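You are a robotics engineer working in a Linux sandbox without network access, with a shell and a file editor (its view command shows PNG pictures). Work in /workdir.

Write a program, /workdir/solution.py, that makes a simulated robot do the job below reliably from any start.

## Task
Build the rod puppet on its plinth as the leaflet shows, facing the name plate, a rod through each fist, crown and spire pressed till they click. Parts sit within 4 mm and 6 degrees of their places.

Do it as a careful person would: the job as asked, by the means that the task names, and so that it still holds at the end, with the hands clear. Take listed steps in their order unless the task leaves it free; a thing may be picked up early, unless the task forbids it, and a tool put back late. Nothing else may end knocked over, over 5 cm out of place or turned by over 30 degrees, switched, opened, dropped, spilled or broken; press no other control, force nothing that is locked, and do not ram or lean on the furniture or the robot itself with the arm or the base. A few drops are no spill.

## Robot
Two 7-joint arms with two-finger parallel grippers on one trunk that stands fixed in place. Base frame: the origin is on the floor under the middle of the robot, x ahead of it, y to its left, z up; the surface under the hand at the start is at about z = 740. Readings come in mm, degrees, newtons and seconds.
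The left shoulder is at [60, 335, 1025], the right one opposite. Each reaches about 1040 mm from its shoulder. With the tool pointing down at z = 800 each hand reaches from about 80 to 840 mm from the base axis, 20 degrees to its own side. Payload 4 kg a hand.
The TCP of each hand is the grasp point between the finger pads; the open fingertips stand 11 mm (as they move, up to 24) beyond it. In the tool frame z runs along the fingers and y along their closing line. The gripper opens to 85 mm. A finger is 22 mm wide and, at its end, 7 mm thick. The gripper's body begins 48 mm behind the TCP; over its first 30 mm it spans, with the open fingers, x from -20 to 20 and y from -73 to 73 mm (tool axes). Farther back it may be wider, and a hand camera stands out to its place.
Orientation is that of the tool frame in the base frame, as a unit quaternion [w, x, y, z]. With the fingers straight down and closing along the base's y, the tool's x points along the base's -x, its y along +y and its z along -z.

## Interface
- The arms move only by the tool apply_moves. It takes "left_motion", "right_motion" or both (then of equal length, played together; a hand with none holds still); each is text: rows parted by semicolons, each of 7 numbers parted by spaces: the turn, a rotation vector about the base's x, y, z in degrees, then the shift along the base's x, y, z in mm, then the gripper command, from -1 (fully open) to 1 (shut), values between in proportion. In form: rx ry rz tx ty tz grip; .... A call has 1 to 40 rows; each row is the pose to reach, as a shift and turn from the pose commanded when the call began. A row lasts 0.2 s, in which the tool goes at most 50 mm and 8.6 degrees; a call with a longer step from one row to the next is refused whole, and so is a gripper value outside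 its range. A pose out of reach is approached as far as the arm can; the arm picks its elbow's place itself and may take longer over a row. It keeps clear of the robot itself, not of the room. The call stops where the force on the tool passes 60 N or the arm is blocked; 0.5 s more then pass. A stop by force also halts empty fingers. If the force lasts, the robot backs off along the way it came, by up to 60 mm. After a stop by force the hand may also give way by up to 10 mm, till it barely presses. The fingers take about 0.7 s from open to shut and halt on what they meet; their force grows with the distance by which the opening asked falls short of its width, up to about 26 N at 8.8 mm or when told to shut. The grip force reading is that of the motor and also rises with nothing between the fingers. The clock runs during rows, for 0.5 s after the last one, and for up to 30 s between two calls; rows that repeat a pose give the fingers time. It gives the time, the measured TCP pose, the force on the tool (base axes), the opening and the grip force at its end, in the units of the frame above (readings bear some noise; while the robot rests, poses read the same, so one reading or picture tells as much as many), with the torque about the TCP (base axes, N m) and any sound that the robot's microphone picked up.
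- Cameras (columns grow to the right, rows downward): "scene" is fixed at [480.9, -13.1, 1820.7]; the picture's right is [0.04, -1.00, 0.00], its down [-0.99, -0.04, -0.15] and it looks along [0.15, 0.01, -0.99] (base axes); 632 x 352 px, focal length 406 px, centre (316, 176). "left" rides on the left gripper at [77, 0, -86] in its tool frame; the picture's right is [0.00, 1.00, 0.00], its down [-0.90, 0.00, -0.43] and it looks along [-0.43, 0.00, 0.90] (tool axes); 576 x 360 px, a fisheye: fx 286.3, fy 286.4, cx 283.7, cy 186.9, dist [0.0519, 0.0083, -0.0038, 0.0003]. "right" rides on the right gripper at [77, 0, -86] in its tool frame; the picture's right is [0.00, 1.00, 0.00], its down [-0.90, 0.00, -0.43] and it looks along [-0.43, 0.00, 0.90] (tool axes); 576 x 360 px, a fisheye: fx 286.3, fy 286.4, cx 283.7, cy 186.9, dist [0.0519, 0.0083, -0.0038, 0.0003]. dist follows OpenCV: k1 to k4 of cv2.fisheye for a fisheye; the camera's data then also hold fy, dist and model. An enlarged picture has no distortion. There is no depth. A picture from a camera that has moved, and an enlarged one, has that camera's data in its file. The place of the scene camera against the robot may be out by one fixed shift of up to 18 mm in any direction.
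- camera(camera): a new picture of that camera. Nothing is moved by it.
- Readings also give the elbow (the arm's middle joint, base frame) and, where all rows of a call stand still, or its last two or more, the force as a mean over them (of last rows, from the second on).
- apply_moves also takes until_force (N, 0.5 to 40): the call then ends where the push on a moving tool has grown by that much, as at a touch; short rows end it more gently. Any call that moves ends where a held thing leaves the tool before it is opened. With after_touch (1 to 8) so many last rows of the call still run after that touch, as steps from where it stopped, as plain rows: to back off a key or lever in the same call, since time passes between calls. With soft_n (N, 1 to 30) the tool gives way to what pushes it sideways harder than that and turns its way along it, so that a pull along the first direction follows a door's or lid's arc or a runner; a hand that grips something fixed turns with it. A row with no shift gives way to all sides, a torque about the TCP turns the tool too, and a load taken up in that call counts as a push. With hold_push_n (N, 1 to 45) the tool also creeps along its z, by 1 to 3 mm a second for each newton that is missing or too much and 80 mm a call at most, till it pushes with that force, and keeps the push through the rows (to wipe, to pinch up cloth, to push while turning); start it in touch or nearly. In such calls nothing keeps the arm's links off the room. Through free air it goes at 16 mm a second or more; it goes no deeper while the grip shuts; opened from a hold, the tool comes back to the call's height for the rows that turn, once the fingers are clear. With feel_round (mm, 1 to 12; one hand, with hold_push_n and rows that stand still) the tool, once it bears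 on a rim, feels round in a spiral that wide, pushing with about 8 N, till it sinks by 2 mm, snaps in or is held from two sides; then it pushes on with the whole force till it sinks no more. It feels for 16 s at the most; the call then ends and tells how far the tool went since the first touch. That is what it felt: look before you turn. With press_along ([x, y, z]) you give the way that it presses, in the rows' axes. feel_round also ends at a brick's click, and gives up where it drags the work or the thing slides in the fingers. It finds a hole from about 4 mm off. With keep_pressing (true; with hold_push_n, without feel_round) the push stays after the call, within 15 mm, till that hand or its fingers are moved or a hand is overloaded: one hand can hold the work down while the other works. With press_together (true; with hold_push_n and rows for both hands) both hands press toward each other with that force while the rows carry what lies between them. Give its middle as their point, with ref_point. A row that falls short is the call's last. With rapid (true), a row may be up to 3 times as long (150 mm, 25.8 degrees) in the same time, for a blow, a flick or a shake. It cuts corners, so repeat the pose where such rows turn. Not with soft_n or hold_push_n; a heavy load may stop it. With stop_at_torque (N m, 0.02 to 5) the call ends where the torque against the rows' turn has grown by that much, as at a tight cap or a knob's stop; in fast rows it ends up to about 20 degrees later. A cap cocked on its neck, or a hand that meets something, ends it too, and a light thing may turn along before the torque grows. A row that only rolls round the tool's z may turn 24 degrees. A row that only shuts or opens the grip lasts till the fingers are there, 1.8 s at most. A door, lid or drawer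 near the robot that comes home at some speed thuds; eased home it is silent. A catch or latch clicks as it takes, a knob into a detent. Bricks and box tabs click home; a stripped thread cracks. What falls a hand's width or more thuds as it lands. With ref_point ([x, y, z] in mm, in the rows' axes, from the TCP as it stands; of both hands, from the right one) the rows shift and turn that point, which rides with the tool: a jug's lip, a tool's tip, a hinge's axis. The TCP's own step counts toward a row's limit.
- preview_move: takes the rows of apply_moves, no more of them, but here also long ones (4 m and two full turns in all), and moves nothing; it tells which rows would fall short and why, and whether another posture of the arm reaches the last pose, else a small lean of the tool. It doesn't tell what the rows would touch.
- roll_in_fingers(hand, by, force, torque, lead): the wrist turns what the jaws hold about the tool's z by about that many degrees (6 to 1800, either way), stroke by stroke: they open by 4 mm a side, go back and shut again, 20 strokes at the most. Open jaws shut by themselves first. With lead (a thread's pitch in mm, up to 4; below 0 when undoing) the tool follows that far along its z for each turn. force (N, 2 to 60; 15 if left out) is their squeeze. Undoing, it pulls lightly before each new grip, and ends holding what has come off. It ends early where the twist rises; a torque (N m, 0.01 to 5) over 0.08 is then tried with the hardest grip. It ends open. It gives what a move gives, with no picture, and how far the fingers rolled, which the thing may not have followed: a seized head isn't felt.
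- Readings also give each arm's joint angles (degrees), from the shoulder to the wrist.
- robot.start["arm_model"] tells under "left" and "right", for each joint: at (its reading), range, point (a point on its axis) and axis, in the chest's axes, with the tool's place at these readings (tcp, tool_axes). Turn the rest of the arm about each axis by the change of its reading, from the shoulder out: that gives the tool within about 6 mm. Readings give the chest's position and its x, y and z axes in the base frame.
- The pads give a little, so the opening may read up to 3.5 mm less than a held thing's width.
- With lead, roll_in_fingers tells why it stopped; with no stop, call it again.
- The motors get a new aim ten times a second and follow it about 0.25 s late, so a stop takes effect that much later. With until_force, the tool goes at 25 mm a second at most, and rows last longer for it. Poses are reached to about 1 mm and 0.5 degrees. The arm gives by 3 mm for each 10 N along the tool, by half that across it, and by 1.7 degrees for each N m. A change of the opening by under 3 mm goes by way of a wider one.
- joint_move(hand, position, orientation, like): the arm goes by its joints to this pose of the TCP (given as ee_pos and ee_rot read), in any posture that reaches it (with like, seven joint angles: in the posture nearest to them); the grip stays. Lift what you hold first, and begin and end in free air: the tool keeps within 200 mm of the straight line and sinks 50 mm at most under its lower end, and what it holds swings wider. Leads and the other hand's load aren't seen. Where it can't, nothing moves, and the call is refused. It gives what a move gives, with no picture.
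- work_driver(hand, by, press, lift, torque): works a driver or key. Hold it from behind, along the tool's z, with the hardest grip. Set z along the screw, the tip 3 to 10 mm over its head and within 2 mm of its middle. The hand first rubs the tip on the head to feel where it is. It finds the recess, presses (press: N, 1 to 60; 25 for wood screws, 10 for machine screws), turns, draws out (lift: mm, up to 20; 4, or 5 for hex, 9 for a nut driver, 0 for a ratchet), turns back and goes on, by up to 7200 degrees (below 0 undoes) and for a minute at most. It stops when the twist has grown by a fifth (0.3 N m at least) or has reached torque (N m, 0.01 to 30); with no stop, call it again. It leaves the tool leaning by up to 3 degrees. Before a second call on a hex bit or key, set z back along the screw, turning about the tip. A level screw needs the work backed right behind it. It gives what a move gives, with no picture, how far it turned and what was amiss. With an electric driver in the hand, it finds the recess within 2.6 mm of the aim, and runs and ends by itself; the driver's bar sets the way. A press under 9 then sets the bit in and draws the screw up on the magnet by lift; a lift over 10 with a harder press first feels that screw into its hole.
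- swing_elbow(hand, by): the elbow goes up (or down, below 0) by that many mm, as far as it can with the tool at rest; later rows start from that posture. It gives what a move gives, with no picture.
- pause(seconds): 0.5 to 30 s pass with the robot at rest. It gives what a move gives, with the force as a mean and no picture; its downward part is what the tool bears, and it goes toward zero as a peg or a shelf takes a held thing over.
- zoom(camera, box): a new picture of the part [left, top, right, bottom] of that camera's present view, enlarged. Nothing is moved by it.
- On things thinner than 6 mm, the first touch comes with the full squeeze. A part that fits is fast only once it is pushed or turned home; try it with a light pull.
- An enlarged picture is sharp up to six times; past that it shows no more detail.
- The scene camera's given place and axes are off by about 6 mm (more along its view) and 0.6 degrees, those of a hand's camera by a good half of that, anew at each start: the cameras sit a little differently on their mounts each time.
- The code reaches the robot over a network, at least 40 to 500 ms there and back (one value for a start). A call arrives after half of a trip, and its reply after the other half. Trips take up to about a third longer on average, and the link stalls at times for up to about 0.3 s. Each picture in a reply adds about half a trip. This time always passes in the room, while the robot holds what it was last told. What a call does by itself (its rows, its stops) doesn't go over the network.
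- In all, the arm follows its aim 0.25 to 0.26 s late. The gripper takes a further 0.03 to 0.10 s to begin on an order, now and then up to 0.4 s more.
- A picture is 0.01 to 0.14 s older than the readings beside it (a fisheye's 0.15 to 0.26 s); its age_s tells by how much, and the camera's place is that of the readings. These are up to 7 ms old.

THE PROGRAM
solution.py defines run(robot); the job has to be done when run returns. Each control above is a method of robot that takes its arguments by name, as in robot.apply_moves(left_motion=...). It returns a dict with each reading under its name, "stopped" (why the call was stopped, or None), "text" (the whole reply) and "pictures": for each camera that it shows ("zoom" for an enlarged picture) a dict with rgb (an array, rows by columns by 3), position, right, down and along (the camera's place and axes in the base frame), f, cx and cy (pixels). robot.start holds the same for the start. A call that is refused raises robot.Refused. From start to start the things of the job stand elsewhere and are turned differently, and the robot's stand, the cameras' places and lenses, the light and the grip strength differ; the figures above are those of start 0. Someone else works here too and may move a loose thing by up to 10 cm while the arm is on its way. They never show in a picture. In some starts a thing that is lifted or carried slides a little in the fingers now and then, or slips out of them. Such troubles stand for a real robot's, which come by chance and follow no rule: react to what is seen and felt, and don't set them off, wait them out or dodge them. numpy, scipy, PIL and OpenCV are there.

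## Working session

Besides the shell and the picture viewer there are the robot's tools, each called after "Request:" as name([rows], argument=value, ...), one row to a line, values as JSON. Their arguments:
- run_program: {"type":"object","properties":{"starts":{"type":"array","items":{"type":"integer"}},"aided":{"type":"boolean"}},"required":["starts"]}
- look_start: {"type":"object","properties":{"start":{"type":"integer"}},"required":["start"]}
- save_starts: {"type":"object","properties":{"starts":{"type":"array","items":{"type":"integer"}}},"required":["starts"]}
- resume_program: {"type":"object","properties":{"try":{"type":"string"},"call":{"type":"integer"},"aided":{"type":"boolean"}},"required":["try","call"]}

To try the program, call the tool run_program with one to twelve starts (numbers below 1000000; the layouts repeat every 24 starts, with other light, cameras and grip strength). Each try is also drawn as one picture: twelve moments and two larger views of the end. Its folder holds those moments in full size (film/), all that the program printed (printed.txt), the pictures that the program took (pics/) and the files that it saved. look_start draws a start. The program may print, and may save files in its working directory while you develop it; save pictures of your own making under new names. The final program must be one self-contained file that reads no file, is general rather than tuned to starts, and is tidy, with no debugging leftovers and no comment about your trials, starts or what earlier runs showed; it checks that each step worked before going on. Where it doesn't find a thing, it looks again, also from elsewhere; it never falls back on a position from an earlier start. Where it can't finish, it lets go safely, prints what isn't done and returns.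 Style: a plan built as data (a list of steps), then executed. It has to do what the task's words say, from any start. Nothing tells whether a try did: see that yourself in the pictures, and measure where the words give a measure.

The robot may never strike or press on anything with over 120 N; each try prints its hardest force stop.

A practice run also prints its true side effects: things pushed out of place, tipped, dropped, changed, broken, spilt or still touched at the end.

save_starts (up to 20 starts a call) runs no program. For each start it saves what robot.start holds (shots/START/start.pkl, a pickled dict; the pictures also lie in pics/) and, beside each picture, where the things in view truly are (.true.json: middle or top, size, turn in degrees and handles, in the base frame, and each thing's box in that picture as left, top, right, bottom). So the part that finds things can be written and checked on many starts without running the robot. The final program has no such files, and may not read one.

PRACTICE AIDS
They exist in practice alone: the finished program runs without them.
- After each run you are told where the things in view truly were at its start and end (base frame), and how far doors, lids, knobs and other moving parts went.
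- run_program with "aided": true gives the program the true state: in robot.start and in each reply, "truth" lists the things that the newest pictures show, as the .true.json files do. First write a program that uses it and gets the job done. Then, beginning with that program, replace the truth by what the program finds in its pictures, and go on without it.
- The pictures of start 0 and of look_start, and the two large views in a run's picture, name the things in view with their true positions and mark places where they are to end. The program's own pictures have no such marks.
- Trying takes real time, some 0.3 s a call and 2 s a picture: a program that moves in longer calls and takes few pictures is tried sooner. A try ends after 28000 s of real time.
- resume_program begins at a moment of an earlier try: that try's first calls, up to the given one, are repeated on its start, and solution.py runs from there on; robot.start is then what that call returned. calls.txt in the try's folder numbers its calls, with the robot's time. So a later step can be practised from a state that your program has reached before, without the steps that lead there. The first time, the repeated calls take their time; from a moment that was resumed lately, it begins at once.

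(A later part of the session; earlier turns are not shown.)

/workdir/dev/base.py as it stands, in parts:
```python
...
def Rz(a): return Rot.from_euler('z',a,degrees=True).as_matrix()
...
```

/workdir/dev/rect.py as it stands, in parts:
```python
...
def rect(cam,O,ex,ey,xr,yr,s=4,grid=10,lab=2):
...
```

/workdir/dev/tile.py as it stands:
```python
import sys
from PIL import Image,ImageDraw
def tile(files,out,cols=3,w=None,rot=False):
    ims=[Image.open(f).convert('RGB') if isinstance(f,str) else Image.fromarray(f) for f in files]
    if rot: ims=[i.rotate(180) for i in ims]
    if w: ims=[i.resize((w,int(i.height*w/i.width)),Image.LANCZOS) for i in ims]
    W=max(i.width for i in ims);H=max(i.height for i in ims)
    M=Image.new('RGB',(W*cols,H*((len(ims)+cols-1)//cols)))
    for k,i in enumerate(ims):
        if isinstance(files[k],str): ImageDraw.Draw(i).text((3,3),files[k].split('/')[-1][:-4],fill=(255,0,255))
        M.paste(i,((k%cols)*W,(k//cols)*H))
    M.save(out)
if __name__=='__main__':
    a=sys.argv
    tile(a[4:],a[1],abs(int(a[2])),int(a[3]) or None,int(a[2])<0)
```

Request:
run_program(starts=[2,8,9,11,23,19], aided=true)

```text
start 2: the program ran to its end; ended at 176 s after 57 calls; force stops 0; side effects: none; picture: runs/009_start2/film.png
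truly, at the start (base frame, mm): puppet plinth middle [712.0, -63.0, 755.0], turned -108.0 degrees; centre rod middle [864.0, 149.0, 872.0], turned -98.0 degrees; carved skirt middle [549.0, 151.0, 787.0], turned -64.0 degrees; carved belt middle [629.0, 78.0, 747.0], turned 94.0 degrees; painted torso middle [814.0, 302.0, 790.0], turned -98.0 degrees; gilt back wing middle [884.0, 298.0, 799.0], turned -98.0 degrees; gilt collar middle [679.0, 393.0, 746.0], turned 24.0 degrees; white-faced head middle [786.0, 200.0, 793.0], turned -98.0 degrees; upper arm middle [691.0, -384.0, 795.0], turned -97.0 degrees; forearm middle [636.0, -231.0, 776.0], turned -97.0 degrees; hand rod middle [727.0, -242.0, 860.0], turned -97.0 degrees; upper arm middle [612.0, -373.0, 795.0], turned -97.0 degrees; forearm middle [629.0, -290.0, 776.0], turned -97.0 degrees; hand rod middle [719.0, -307.0, 860.0], turned -97.0 degrees; gilt crown middle [551.0, -154.0, 760.0], turned 132.0 degrees; crown spire middle [481.0, -245.0, 756.0], turned -55.0 degrees
truly, at the end (base frame, mm): puppet plinth middle [712.0, -63.0, 755.0], turned -108.0 degrees; centre rod middle [864.0, 149.0, 872.0], turned -98.0 degrees; carved skirt middle [549.0, 151.0, 787.0], turned -64.0 degrees; carved belt middle [629.0, 78.0, 747.0], turned 94.0 degrees; painted torso middle [815.0, 302.0, 790.0], turned -98.0 degrees; gilt back wing middle [884.0, 298.0, 799.0], turned -98.0 degrees; gilt collar middle [679.0, 393.0, 746.0], turned 24.0 degrees; white-faced head middle [786.0, 200.0, 793.0], turned -98.0 degrees; upper arm middle [691.0, -384.0, 795.0], turned -97.0 degrees; forearm middle [636.0, -231.0, 776.0], turned -97.0 degrees; hand rod middle [727.0, -242.0, 860.0], turned -97.0 degrees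; upper arm middle [612.0, -373.0, 795.0], turned -97.0 degrees; forearm middle [629.0, -290.0, 776.0], turned -97.0 degrees; hand rod middle [719.0, -307.0, 860.0], turned -97.0 degrees; gilt crown middle [551.0, -154.0, 760.0], turned 132.0 degrees; crown spire middle [481.0, -245.0, 756.0], turned -55.0 degrees
rod w 9.5 9.5 42.4 [ 0.5 -1.1  0.1] None
no view rod top
back None [-0.1  0.3  0.2] [-0.3 -0.2  0.1]
torso w 75.9 75.9 41.1 [-0.4  0.5 -0.8] None
no view torso front
refused it found no way there; nothing moved [-22.  24. -78. 109.  76.  39. -28.] [ -31.    35.9  -67.    91.3  -10.9   37.  -120.2]
refused it found no way there; nothing moved [ -23.   40.  -31.  107.   95.  -73. -126.] [ -31.    35.9  -67.    91.3  -10.9   37.  -120.2]
back stopped in row 9 (left hand): the force on the tool changed by as much as was asked; the commanded pose now lies on the row's line, as far along as the tool got [ 0.2 -0.4 19.3] [-0.6  0.1 -0.7]

start 8: the program crashed; ended at 19 s after 3 calls; force stops 0; side effects: none; picture: runs/009_start8/film.png
truly, at the start (base frame, mm): puppet plinth middle [702.0, -53.0, 755.0], turned -99.0 degrees; centre rod middle [813.0, 137.0, 872.0], turned -97.0 degrees; carved skirt middle [570.0, 100.0, 787.0], turned -107.0 degrees; carved belt middle [652.0, 403.0, 747.0], turned 148.0 degrees; painted torso middle [762.0, 289.0, 790.0], turned -97.0 degrees; gilt back wing middle [831.0, 286.0, 799.0], turned -97.0 degrees; gilt collar middle [618.0, 306.0, 746.0], turned 91.0 degrees; white-faced head middle [735.0, 186.0, 793.0], turned -97.0 degrees; upper arm middle [649.0, -444.0, 795.0], turned -122.0 degrees; forearm middle [664.0, -282.0, 776.0], turned -122.0 degrees; hand rod middle [741.0, -331.0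, 860.0], turned -122.0 degrees; upper arm middle [581.0, -401.0, 795.0], turned -122.0 degrees; forearm middle [631.0, -333.0, 776.0], turned -122.0 degrees; hand rod middle [706.0, -386.0, 860.0], turned -122.0 degrees; gilt crown middle [504.0, -153.0, 760.0], turned -76.0 degrees; crown spire middle [481.0, -333.0, 756.0], turned 87.0 degrees
truly, at the end (base frame, mm): puppet plinth middle [702.0, -53.0, 755.0], turned -99.0 degrees; centre rod middle [813.0, 137.0, 872.0], turned -97.0 degrees; carved skirt middle [570.0, 100.0, 787.0], turned -107.0 degrees; carved belt middle [652.0, 403.0, 747.0], turned 148.0 degrees; painted torso middle [762.0, 289.0, 790.0], turned -97.0 degrees; gilt back wing middle [831.0, 286.0, 799.0], turned -97.0 degrees; gilt collar middle [618.0, 306.0, 746.0], turned 91.0 degrees; white-faced head middle [735.0, 186.0, 793.0], turned -97.0 degrees; upper arm middle [649.0, -444.0, 795.0], turned -122.0 degrees; forearm middle [664.0, -282.0, 776.0], turned -122.0 degrees; hand rod middle [741.0, -331.0, 860.0], turned -122.0 degrees; upper arm middle [581.0, -401.0, 795.0], turned -122.0 degrees; forearm middle [631.0, -333.0, 776.0], turned -122.0 degrees; hand rod middle [706.0, -386.0, 860.0], turned -122.0 degrees; gilt crown middle [504.0, -153.0, 760.0], turned -76.0 degrees; crown spire middle [481.0, -333.0, 756.0], turned 87.0 degrees
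Traceback (most recent call last):
  File "solution.py", line 279, in run
    A.jump(high,pre,G,lift);A.jump(pre,G,lift);A.line(G,step=20);A.line(w=0,hold=4);w0=A.w;A.snap(A.T[:3,3],100,j+'_own0',dict(part=P))
    ~~~~~~^^^^^^^^^^^^^^^^^
  File "solution.py", line 206, in jump
    c,q=s.best([T,*also]);assert c<99,('unreachable',T)
                                 ^^^^
AssertionError: ('unreachable', array([[ 3.39470777e-01, -1.21869343e-01,  9.32688294e-01,
         5.20000000e+02],
       [-4.16817703e-02, -9.92546152e-01, -1.14519723e-01,
         2.87145197e+02],
       [ 9.39692621e-01,  4.16333634e-17, -3.42020143e-01,
         1.10000000e+03],
       [ 0.00000000e+00,  0.00000000e+00,  0.00000000e+00,
         1.00000000e+00]]))

start 9: the program ran to its end; ended at 194 s after 62 calls; force stops 0; side effects: none; picture: runs/009_start9/film.png
truly, at the start (base frame, mm): puppet plinth middle [710.0, -63.0, 755.0], turned -100.0 degrees; centre rod middle [819.0, 116.0, 872.0], turned -103.0 degrees; carved skirt middle [608.0, 113.0, 787.0], turned -87.0 degrees; carved belt middle [514.0, -41.0, 747.0], turned -121.0 degrees; painted torso middle [785.0, 273.0, 790.0], turned -103.0 degrees; gilt back wing middle [853.0, 262.0, 799.0], turned -103.0 degrees; gilt collar middle [578.0, 297.0, 746.0], turned 46.0 degrees; white-faced head middle [746.0, 175.0, 793.0], turned -103.0 degrees; upper arm middle [760.0, -448.0, 795.0], turned -111.0 degrees; forearm middle [743.0, -286.0, 776.0], turned -111.0 degrees; hand rod middle [828.0, -319.0, 860.0], turned -111.0 degrees; upper arm middle [685.0, -419.0, 795.0], turned -111.0 degrees; forearm middle [721.0, -342.0, 776.0], turned -111.0 degrees; hand rod middle [805.0, -379.0, 860.0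], turned -111.0 degrees; gilt crown middle [483.0, -125.0, 760.0], turned 54.0 degrees; crown spire middle [547.0, -341.0, 756.0], turned 126.0 degrees
truly, at the end (base frame, mm): puppet plinth middle [710.0, -63.0, 755.0], turned -100.0 degrees; centre rod middle [819.0, 116.0, 872.0], turned -103.0 degrees; carved skirt middle [608.0, 113.0, 787.0], turned -87.0 degrees; carved belt middle [514.0, -41.0, 747.0], turned -121.0 degrees; painted torso middle [785.0, 273.0, 790.0], turned -103.0 degrees; gilt back wing middle [853.0, 262.0, 799.0], turned -103.0 degrees; gilt collar middle [578.0, 297.0, 746.0], turned 46.0 degrees; white-faced head middle [746.0, 175.0, 793.0], turned -103.0 degrees; upper arm middle [761.0, -448.0, 795.0], turned -111.0 degrees; forearm middle [743.0, -287.0, 776.0], turned -111.0 degrees; hand rod middle [828.0, -319.0, 860.0], turned -111.0 degrees; upper arm middle [685.0, -418.0, 800.0], turned -111.0 degrees; forearm middle [721.0, -342.0, 780.0], turned -111.0 degrees; hand rod middle [805.0, -380.0, 860.0], turned -111.0 degrees; gilt crown middle [483.0, -125.0, 760.0], turned 54.0 degrees; crown spire middle [547.0, -341.0, 756.0], turned 126.0 degrees
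ua w 15.7 15.7 27.8 [ 0.2  0.  -0.4] None
back stopped in row 14 (right hand): the force on the tool changed by as much as was asked; the commanded pose now lies on the row's line, as far along as the tool got [ 0.  -0.2 12.7] [ 0.3 -0.1  0.7]
fa w 10.8 10.8 28.1 [ 0.1 -0.9  0.4] None
refused it found no way there; nothing moved [-36.  33. -57. 104. 122. -48.  22.] [-65.7  18.9 -94.4 105.8  52.4  59.  -67.8]
refused it found no way there; nothing moved [-31.  46. -44. 113.  96. -63.  60.] [-37.4  36.4 -93.3 110.5  65.4  31.7 -36.9]
back stopped in row 14 (right hand): the force on the tool changed by as much as was asked; the commanded pose now lies on the row's line, as far along as the tool got [-0.1 -0.  11. ] [-0.3 -0.3  0.7]

start 11: the program crashed; ended at 20 s after 3 calls; force stops 0; side effects: none; picture: runs/009_start11/film.png
truly, at the start (base frame, mm): puppet plinth middle [687.0, -115.0, 755.0], turned -96.0 degrees; centre rod middle [803.0, 99.0, 872.0], turned -103.0 degrees; carved skirt middle [534.0, -234.0, 787.0], turned -180.0 degrees; carved belt middle [555.0, 68.0, 747.0], turned -159.0 degrees; painted torso middle [769.0, 256.0, 790.0], turned -103.0 degrees; gilt back wing middle [837.0, 245.0, 799.0], turned -103.0 degrees; gilt collar middle [624.0, 324.0, 746.0], turned 18.0 degrees; white-faced head middle [731.0, 157.0, 793.0], turned -103.0 degrees; upper arm middle [728.0, -460.0, 795.0], turned -73.0 degrees; forearm middle [615.0, -344.0, 776.0], turned -73.0 degrees; hand rod middle [702.0, -317.0, 860.0], turned -73.0 degrees; upper arm middle [652.0, -484.0, 795.0], turned -73.0 degrees; forearm middle [632.0, -402.0, 776.0], turned -73.0 degrees; hand rod middle [721.0, -379.0, 860.0], turned -73.0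 degrees; gilt crown middle [526.0, -18.0, 760.0], turned 142.0 degrees; crown spire middle [480.0, -363.0, 756.0], turned -48.0 degrees
truly, at the end (base frame, mm): puppet plinth middle [687.0, -115.0, 755.0], turned -96.0 degrees; centre rod middle [803.0, 99.0, 872.0], turned -103.0 degrees; carved skirt middle [534.0, -234.0, 787.0], turned -180.0 degrees; carved belt middle [555.0, 68.0, 747.0], turned -159.0 degrees; painted torso middle [769.0, 256.0, 790.0], turned -103.0 degrees; gilt back wing middle [837.0, 245.0, 799.0], turned -103.0 degrees; gilt collar middle [624.0, 324.0, 746.0], turned 18.0 degrees; white-faced head middle [731.0, 157.0, 793.0], turned -103.0 degrees; upper arm middle [728.0, -460.0, 795.0], turned -73.0 degrees; forearm middle [615.0, -344.0, 776.0], turned -73.0 degrees; hand rod middle [702.0, -317.0, 860.0], turned -73.0 degrees; upper arm middle [652.0, -484.0, 795.0], turned -73.0 degrees; forearm middle [632.0, -402.0, 776.0], turned -73.0 degrees; hand rod middle [721.0, -379.0, 860.0], turned -73.0 degrees; gilt crown middle [526.0, -18.0, 760.0], turned 142.0 degrees; crown spire middle [480.0, -363.0, 756.0], turned -48.0 degrees
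Traceback (most recent call last):
  File "solution.py", line 279, in run
    A.jump(high,pre,G,lift);A.jump(pre,G,lift);A.line(G,step=20);A.line(w=0,hold=4);w0=A.w;A.snap(A.T[:3,3],100,j+'_own0',dict(part=P))
    ~~~~~~^^^^^^^^^^^^^^^^^
  File "solution.py", line 206, in jump
    c,q=s.best([T,*also]);assert c<99,('unreachable',T)
                                 ^^^^
AssertionError: ('unreachable', array([[ 3.40718653e-01,  8.71557427e-02,  9.36116807e-01,
         5.20000000e+02],
       [ 2.98090196e-02, -9.96194698e-01,  8.18996083e-02,
        -3.17818996e+02],
       [ 9.39692621e-01, -3.46944695e-18, -3.42020143e-01,
         1.10000000e+03],
       [ 0.00000000e+00,  0.00000000e+00,  0.00000000e+00,
         1.00000000e+00]]))

start 23: the program ran to its end; ended at 163 s after 53 calls; force stops 0; side effects: none; picture: runs/009_start23/film.png
truly, at the start (base frame, mm): puppet plinth middle [702.0, -53.0, 755.0], turned -99.0 degrees; centre rod middle [845.0, 115.0, 872.0], turned -77.0 degrees; carved skirt middle [688.0, 388.0, 787.0], turned 127.0 degrees; carved belt middle [622.0, 337.0, 747.0], turned -72.0 degrees; painted torso middle [745.0, 240.0, 790.0], turned -77.0 degrees; gilt back wing middle [811.0, 261.0, 799.0], turned -77.0 degrees; gilt collar middle [527.0, 101.0, 746.0], turned 28.0 degrees; white-faced head middle [754.0, 135.0, 793.0], turned -77.0 degrees; upper arm middle [684.0, -402.0, 795.0], turned -99.0 degrees; forearm middle [634.0, -247.0, 776.0], turned -99.0 degrees; hand rod middle [724.0, -262.0, 860.0], turned -99.0 degrees; upper arm middle [605.0, -389.0, 795.0], turned -99.0 degrees; forearm middle [624.0, -307.0, 776.0], turned -99.0 degrees; hand rod middle [714.0, -326.0, 860.0], turned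 -99.0 degrees; gilt crown middle [485.0, -86.0, 760.0], turned 146.0 degrees; crown spire middle [469.0, -191.0, 756.0], turned -80.0 degrees
truly, at the end (base frame, mm): puppet plinth middle [702.0, -53.0, 755.0], turned -99.0 degrees; centre rod middle [845.0, 115.0, 872.0], turned -77.0 degrees; carved skirt middle [689.0, 389.0, 787.0], turned 127.0 degrees; carved belt middle [622.0, 337.0, 747.0], turned -72.0 degrees; painted torso middle [745.0, 240.0, 790.0], turned -77.0 degrees; gilt back wing middle [811.0, 261.0, 799.0], turned -77.0 degrees; gilt collar middle [527.0, 101.0, 746.0], turned 28.0 degrees; white-faced head middle [754.0, 135.0, 793.0], turned -77.0 degrees; upper arm middle [684.0, -402.0, 795.0], turned -99.0 degrees; forearm middle [634.0, -247.0, 776.0], turned -99.0 degrees; hand rod middle [724.0, -262.0, 860.0], turned -99.0 degrees; upper arm middle [605.0, -389.0, 795.0], turned -99.0 degrees; forearm middle [624.0, -307.0, 776.0], turned -99.0 degrees; hand rod middle [714.0, -326.0, 860.0], turned -99.0 degrees; gilt crown middle [485.0, -86.0, 760.0], turned 146.0 degrees; crown spire middle [470.0, -190.0, 756.0], turned -80.0 degrees
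spire w 18.0 18.0 38.7 [-0.1  0.1 -0.8] None
refused it found no way there; nothing moved [-27.  65. -33.  69. -61.  98.  30.] [-15.9  64.7 -55.5  33.3 -28.3 109.2   3.6]
refused it found no way there; nothing moved [-27.  30. -76.  79.  35.  85. -35.] [-18.7  31.2 -40.6 111.   74.8 -38.6 -34.1]
back None [-0.1  0.7  0.8] [-0.2 -0.6 -0.5]
skirt w 49.0 49.0 38.1 [-0.2 -0.2 -0.1] None
refused it found no way there; nothing moved [-38.  49. -57. 118.  71. -51. -10.] [-45.7  28.4 -93.8 101.7  35.6  35.2  -9.2]
back None [0.6 0.3 0.8] [ 0.6 -0.4 -0.8]

start 19: the program ran to its end; ended at 171 s after 53 calls; force stops 0; side effects: none; picture: runs/009_start19/film.png
truly, at the start (base frame, mm): puppet plinth middle [702.0, -53.0, 755.0], turned -99.0 degrees; centre rod middle [845.0, 162.0, 872.0], turned -91.0 degrees; carved skirt middle [633.0, 137.0, 787.0], turned 9.0 degrees; carved belt middle [541.0, 40.0, 747.0], turned 7.0 degrees; painted torso middle [778.0, 308.0, 790.0], turned -91.0 degrees; gilt back wing middle [847.0, 312.0, 799.0], turned -91.0 degrees; gilt collar middle [563.0, 250.0, 746.0], turned 111.0 degrees; white-faced head middle [761.0, 204.0, 793.0], turned -91.0 degrees; upper arm middle [685.0, -370.0, 768.0], turned -78.0 degrees; forearm middle [641.0, -209.0, 776.0], turned -102.0 degrees; hand rod middle [730.0, -227.0, 860.0], turned -102.0 degrees; upper arm middle [594.0, -335.0, 768.0], turned -132.0 degrees; forearm middle [629.0, -268.0, 776.0], turned -102.0 degrees; hand rod middle [717.0, -291.0, 860.0], turned -102.0 degrees; gilt crown middle [521.0, -113.0, 760.0], turned -65.0 degrees; crown spire middle [494.0, -226.0, 756.0], turned -171.0 degrees
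truly, at the end (base frame, mm): puppet plinth middle [702.0, -53.0, 755.0], turned -99.0 degrees; centre rod middle [845.0, 162.0, 872.0], turned -91.0 degrees; carved skirt middle [633.0, 137.0, 787.0], turned 9.0 degrees; carved belt middle [542.0, 40.0, 747.0], turned 6.0 degrees; painted torso middle [778.0, 308.0, 790.0], turned -91.0 degrees; gilt back wing middle [847.0, 312.0, 799.0], turned -91.0 degrees; gilt collar middle [563.0, 250.0, 746.0], turned 111.0 degrees; white-faced head middle [761.0, 204.0, 793.0], turned -91.0 degrees; upper arm middle [685.0, -370.0, 768.0], turned -78.0 degrees; forearm middle [641.0, -209.0, 776.0], turned -102.0 degrees; hand rod middle [730.0, -227.0, 860.0], turned -102.0 degrees; upper arm middle [594.0, -335.0, 768.0], turned -132.0 degrees; forearm middle [629.0, -268.0, 776.0], turned -102.0 degrees; hand rod middle [717.0, -291.0, 860.0], turned -102.0 degrees; gilt crown middle [521.0, -113.0, 760.0], turned -65.0 degrees; crown spire middle [494.0, -226.0, 756.0], turned -171.0 degrees
belt w 41.8 41.8 23.0 [-0.2  0.1  0.4] None
refused it found no way there; nothing moved [-22.  72. -42.  59. -53.  96.  23.] [-25.2  59.8 -46.1  45.8 -31.1 105.1  14.5]
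jump stopped (right hand): the arm was blocked; the commanded pose is now the measured one [ -74.   24. -112.   97.   29.   74.  -21.] [-41.2  55.9 -99.5  48.7  17.6 101.1  -9. ]
back None [ 0.2 -0.1  0.7] [-0.3 -0.8  0.1]
collar w 33.7 33.7 22.6 [-0.1  0.2 -0.1] None
refused it found no way there; nothing moved [-34.  38. -51. 113.  89. -40. -36.] [ -8.7  28.  -58.8  85.4  18.9  49.7   9.7]
jump stopped (right hand): the arm was blocked; the commanded pose is now the measured one [ -74.   24. -112.   97.   29.   74.  -21.] [-44.   49.5 -91.8  57.2  12.7  96.6  -7.5]
back None [ 0.1 -0.1  0.4] [ 0.  -0.1  1.1]
```

```bash
cd /workdir; ls runs/009*/*.pkl | xargs -n1 basename | tr '\n' ' '
```

```text
belt_front.pkl belt_own0.pkl collar_front.pkl collar_own0.pkl rod_low.pkl rod_own0.pkl torso_below.pkl torso_own0.pkl torso_side.pkl skirt_front.pkl skirt_own0.pkl spire_front.pkl spire_own0.pkl fa_back.pkl fa_own0.pkl ua_below.pkl ua_front.pkl ua_own0.pkl ua_side.pkl 
```

```bash
cd /workdir
cat > dev/showpart.py <<'E'
import sys,glob;sys.path.insert(0,'/workdir/dev')
from rect import *
def sp(f,plane,xr,yr,s,off=0,grid=5):
    c=pickle.load(open(glob.glob(f)[-1],'rb'));T=c['extra']['part'];ax={'x':0,'y':1,'z':2}
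    a,b=ax[plane[0]],ax[plane[1]];n=3-a-b
    return rect(c,T[:3,3]+off*T[:3,n],T[:3,a],T[:3,b],xr,yr,s,grid)
if __name__=='__main__':
    g=lambda n:f'runs/009*/{n}.pkl'
    ims=[sp(g('ua_front'),'xz',(-35,35),(-5,65),7),sp(g('ua_side'),'yz',(-35,35),(-5,65),7,-22),sp(g('ua_below'),'xy',(-35,35),(-35,35),7,32),
         sp(g('fa_back'),'xz',(-18,18),(-3,33),13.6,30),sp(g('rod_low'),'xz',(-18,18),(-8,28),13.6),sp(g('torso_side'),'yz',(-35,35),(-5,65),7),sp(g('torso_below'),'xy',(-40,40),(-40,40),6.1),
         sp(g('spire_front'),'xz',(-20,20),(-4,36),12.2),sp(g('belt_front'),'xz',(-25,25),(-20,30),9.8)]
    tile(ims,'dev/t.png',3)
E
python3 dev/showpart.py
```

```text
(no output)
```

View /workdir/dev/t.png

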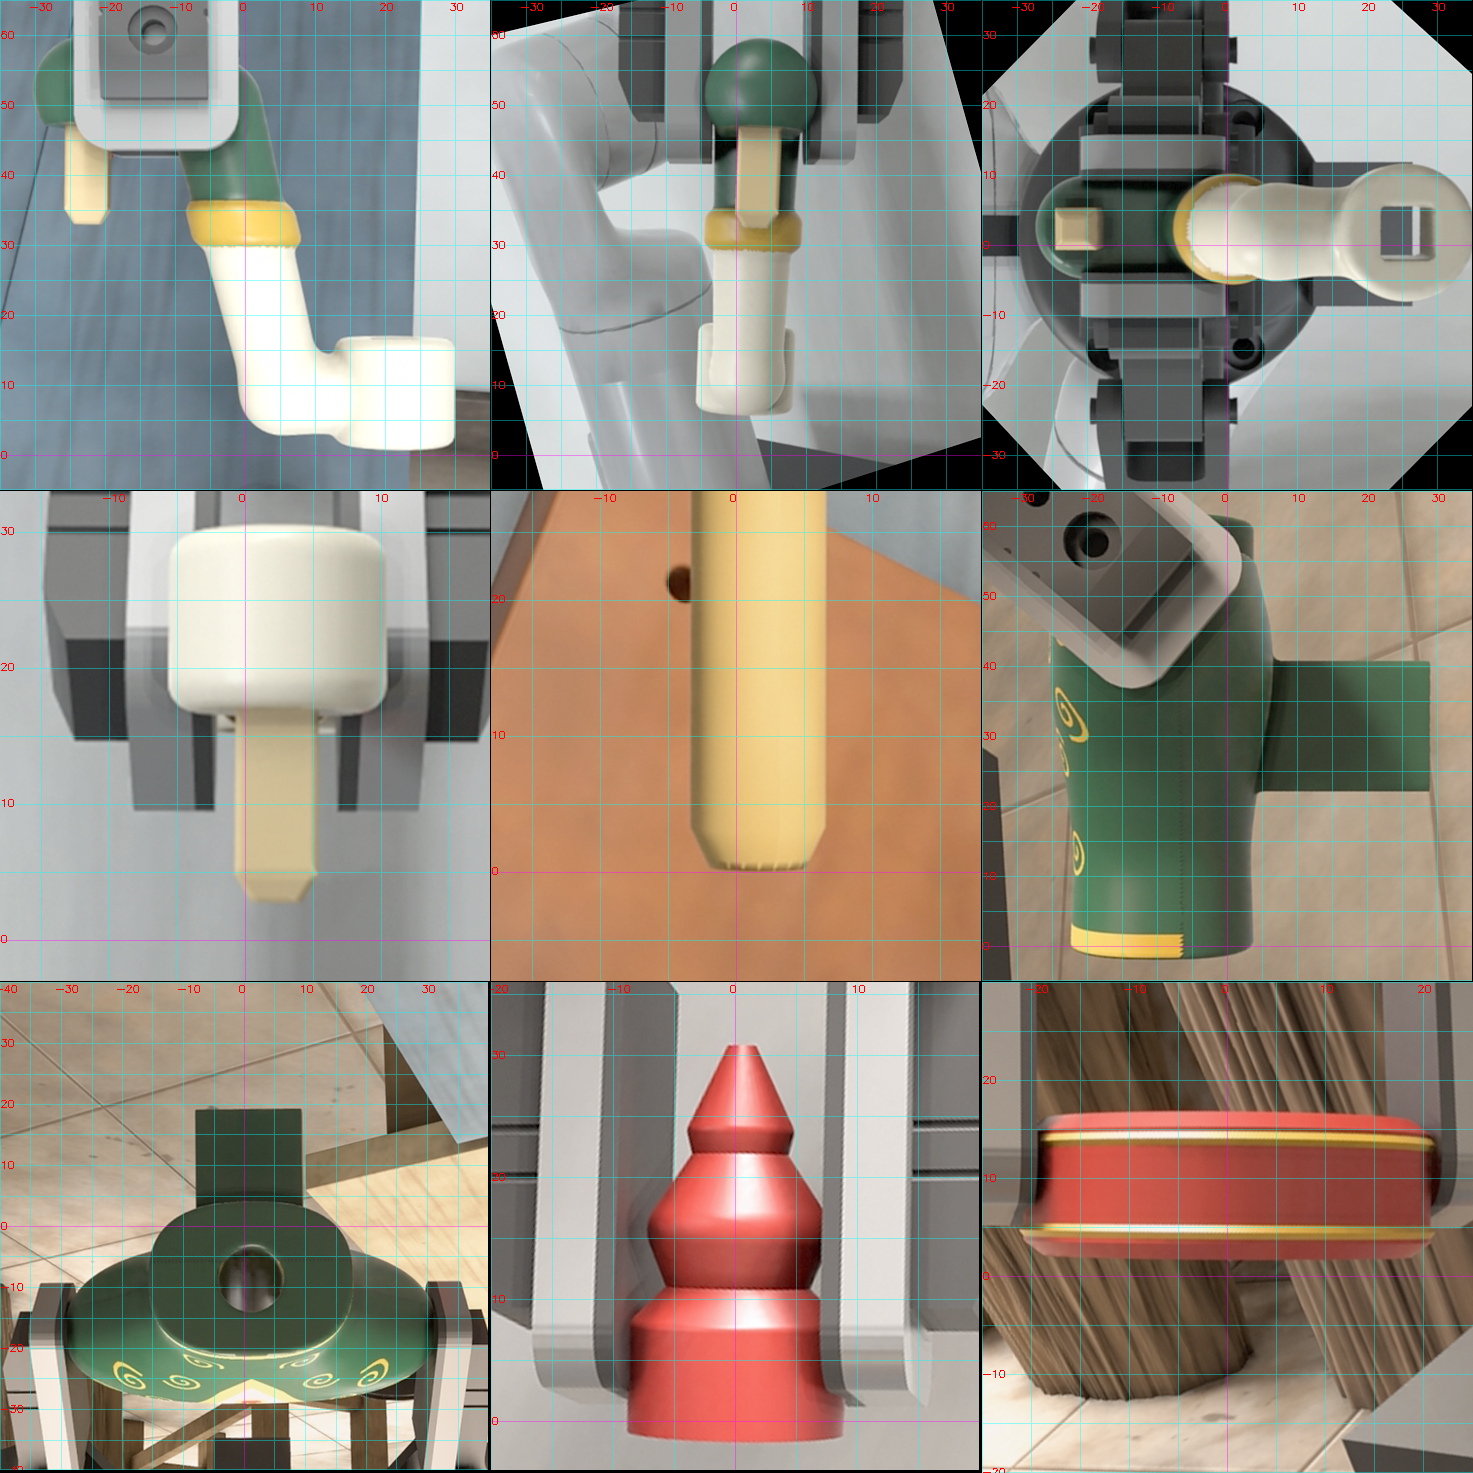

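```bash
cd /workdir
cat > dev/m1.py <<'E'
import sys;sys.path.insert(0,'/workdir/dev')
from rect import *
from base import Rz
L=lambda n:pickle.load(open(f'runs/006_start2/{n}.pkl','rb'))
def v(n,O,yaw,plane,xr,yr,s,grid=5,lab=2):
    R=Rz(yaw);ax={'x':0,'y':1,'z':2};return rect(L(n),O,R[:,ax[plane[0]]],R[:,ax[plane[1]]],xr,yr,s,grid,lab)
ims=[v('plinth_top',[712,-63,770],-108,'xy',(-105,105),(-75,75),2.3,10),
v('torso_top',[815,302,814],-98,'xy',(-42,42),(-30,40),5.7),
v('torso_20',[804,303.4,760],-98,'xz',(-42,42),(-5,70),5.7),
v('wing_top',[880,298.5,760],-98,'xz',(-50,50),(-5,98),4.7),
v('head_20',[791,199.3,760],-98,'xz',(-35,35),(-3,70),6.5),
v('crown',[551,-154,740],-90,'xz',(-25,25),(-5,45),9.6),
v('fa_top',[629,-290,789],-97,'xy',(-40,40),(-40,40),6),
v('rtray_top',[670,-320,760],-97,'xy',(-120,120),(-110,110),2,10),
v('ltray_top',[830,230,760],-98,'xy',(-130,130),(-110,110),1.85,10)]
tile(ims,'dev/t.png',3)
E
python3 dev/m1.py
```

```text
(no output)
```

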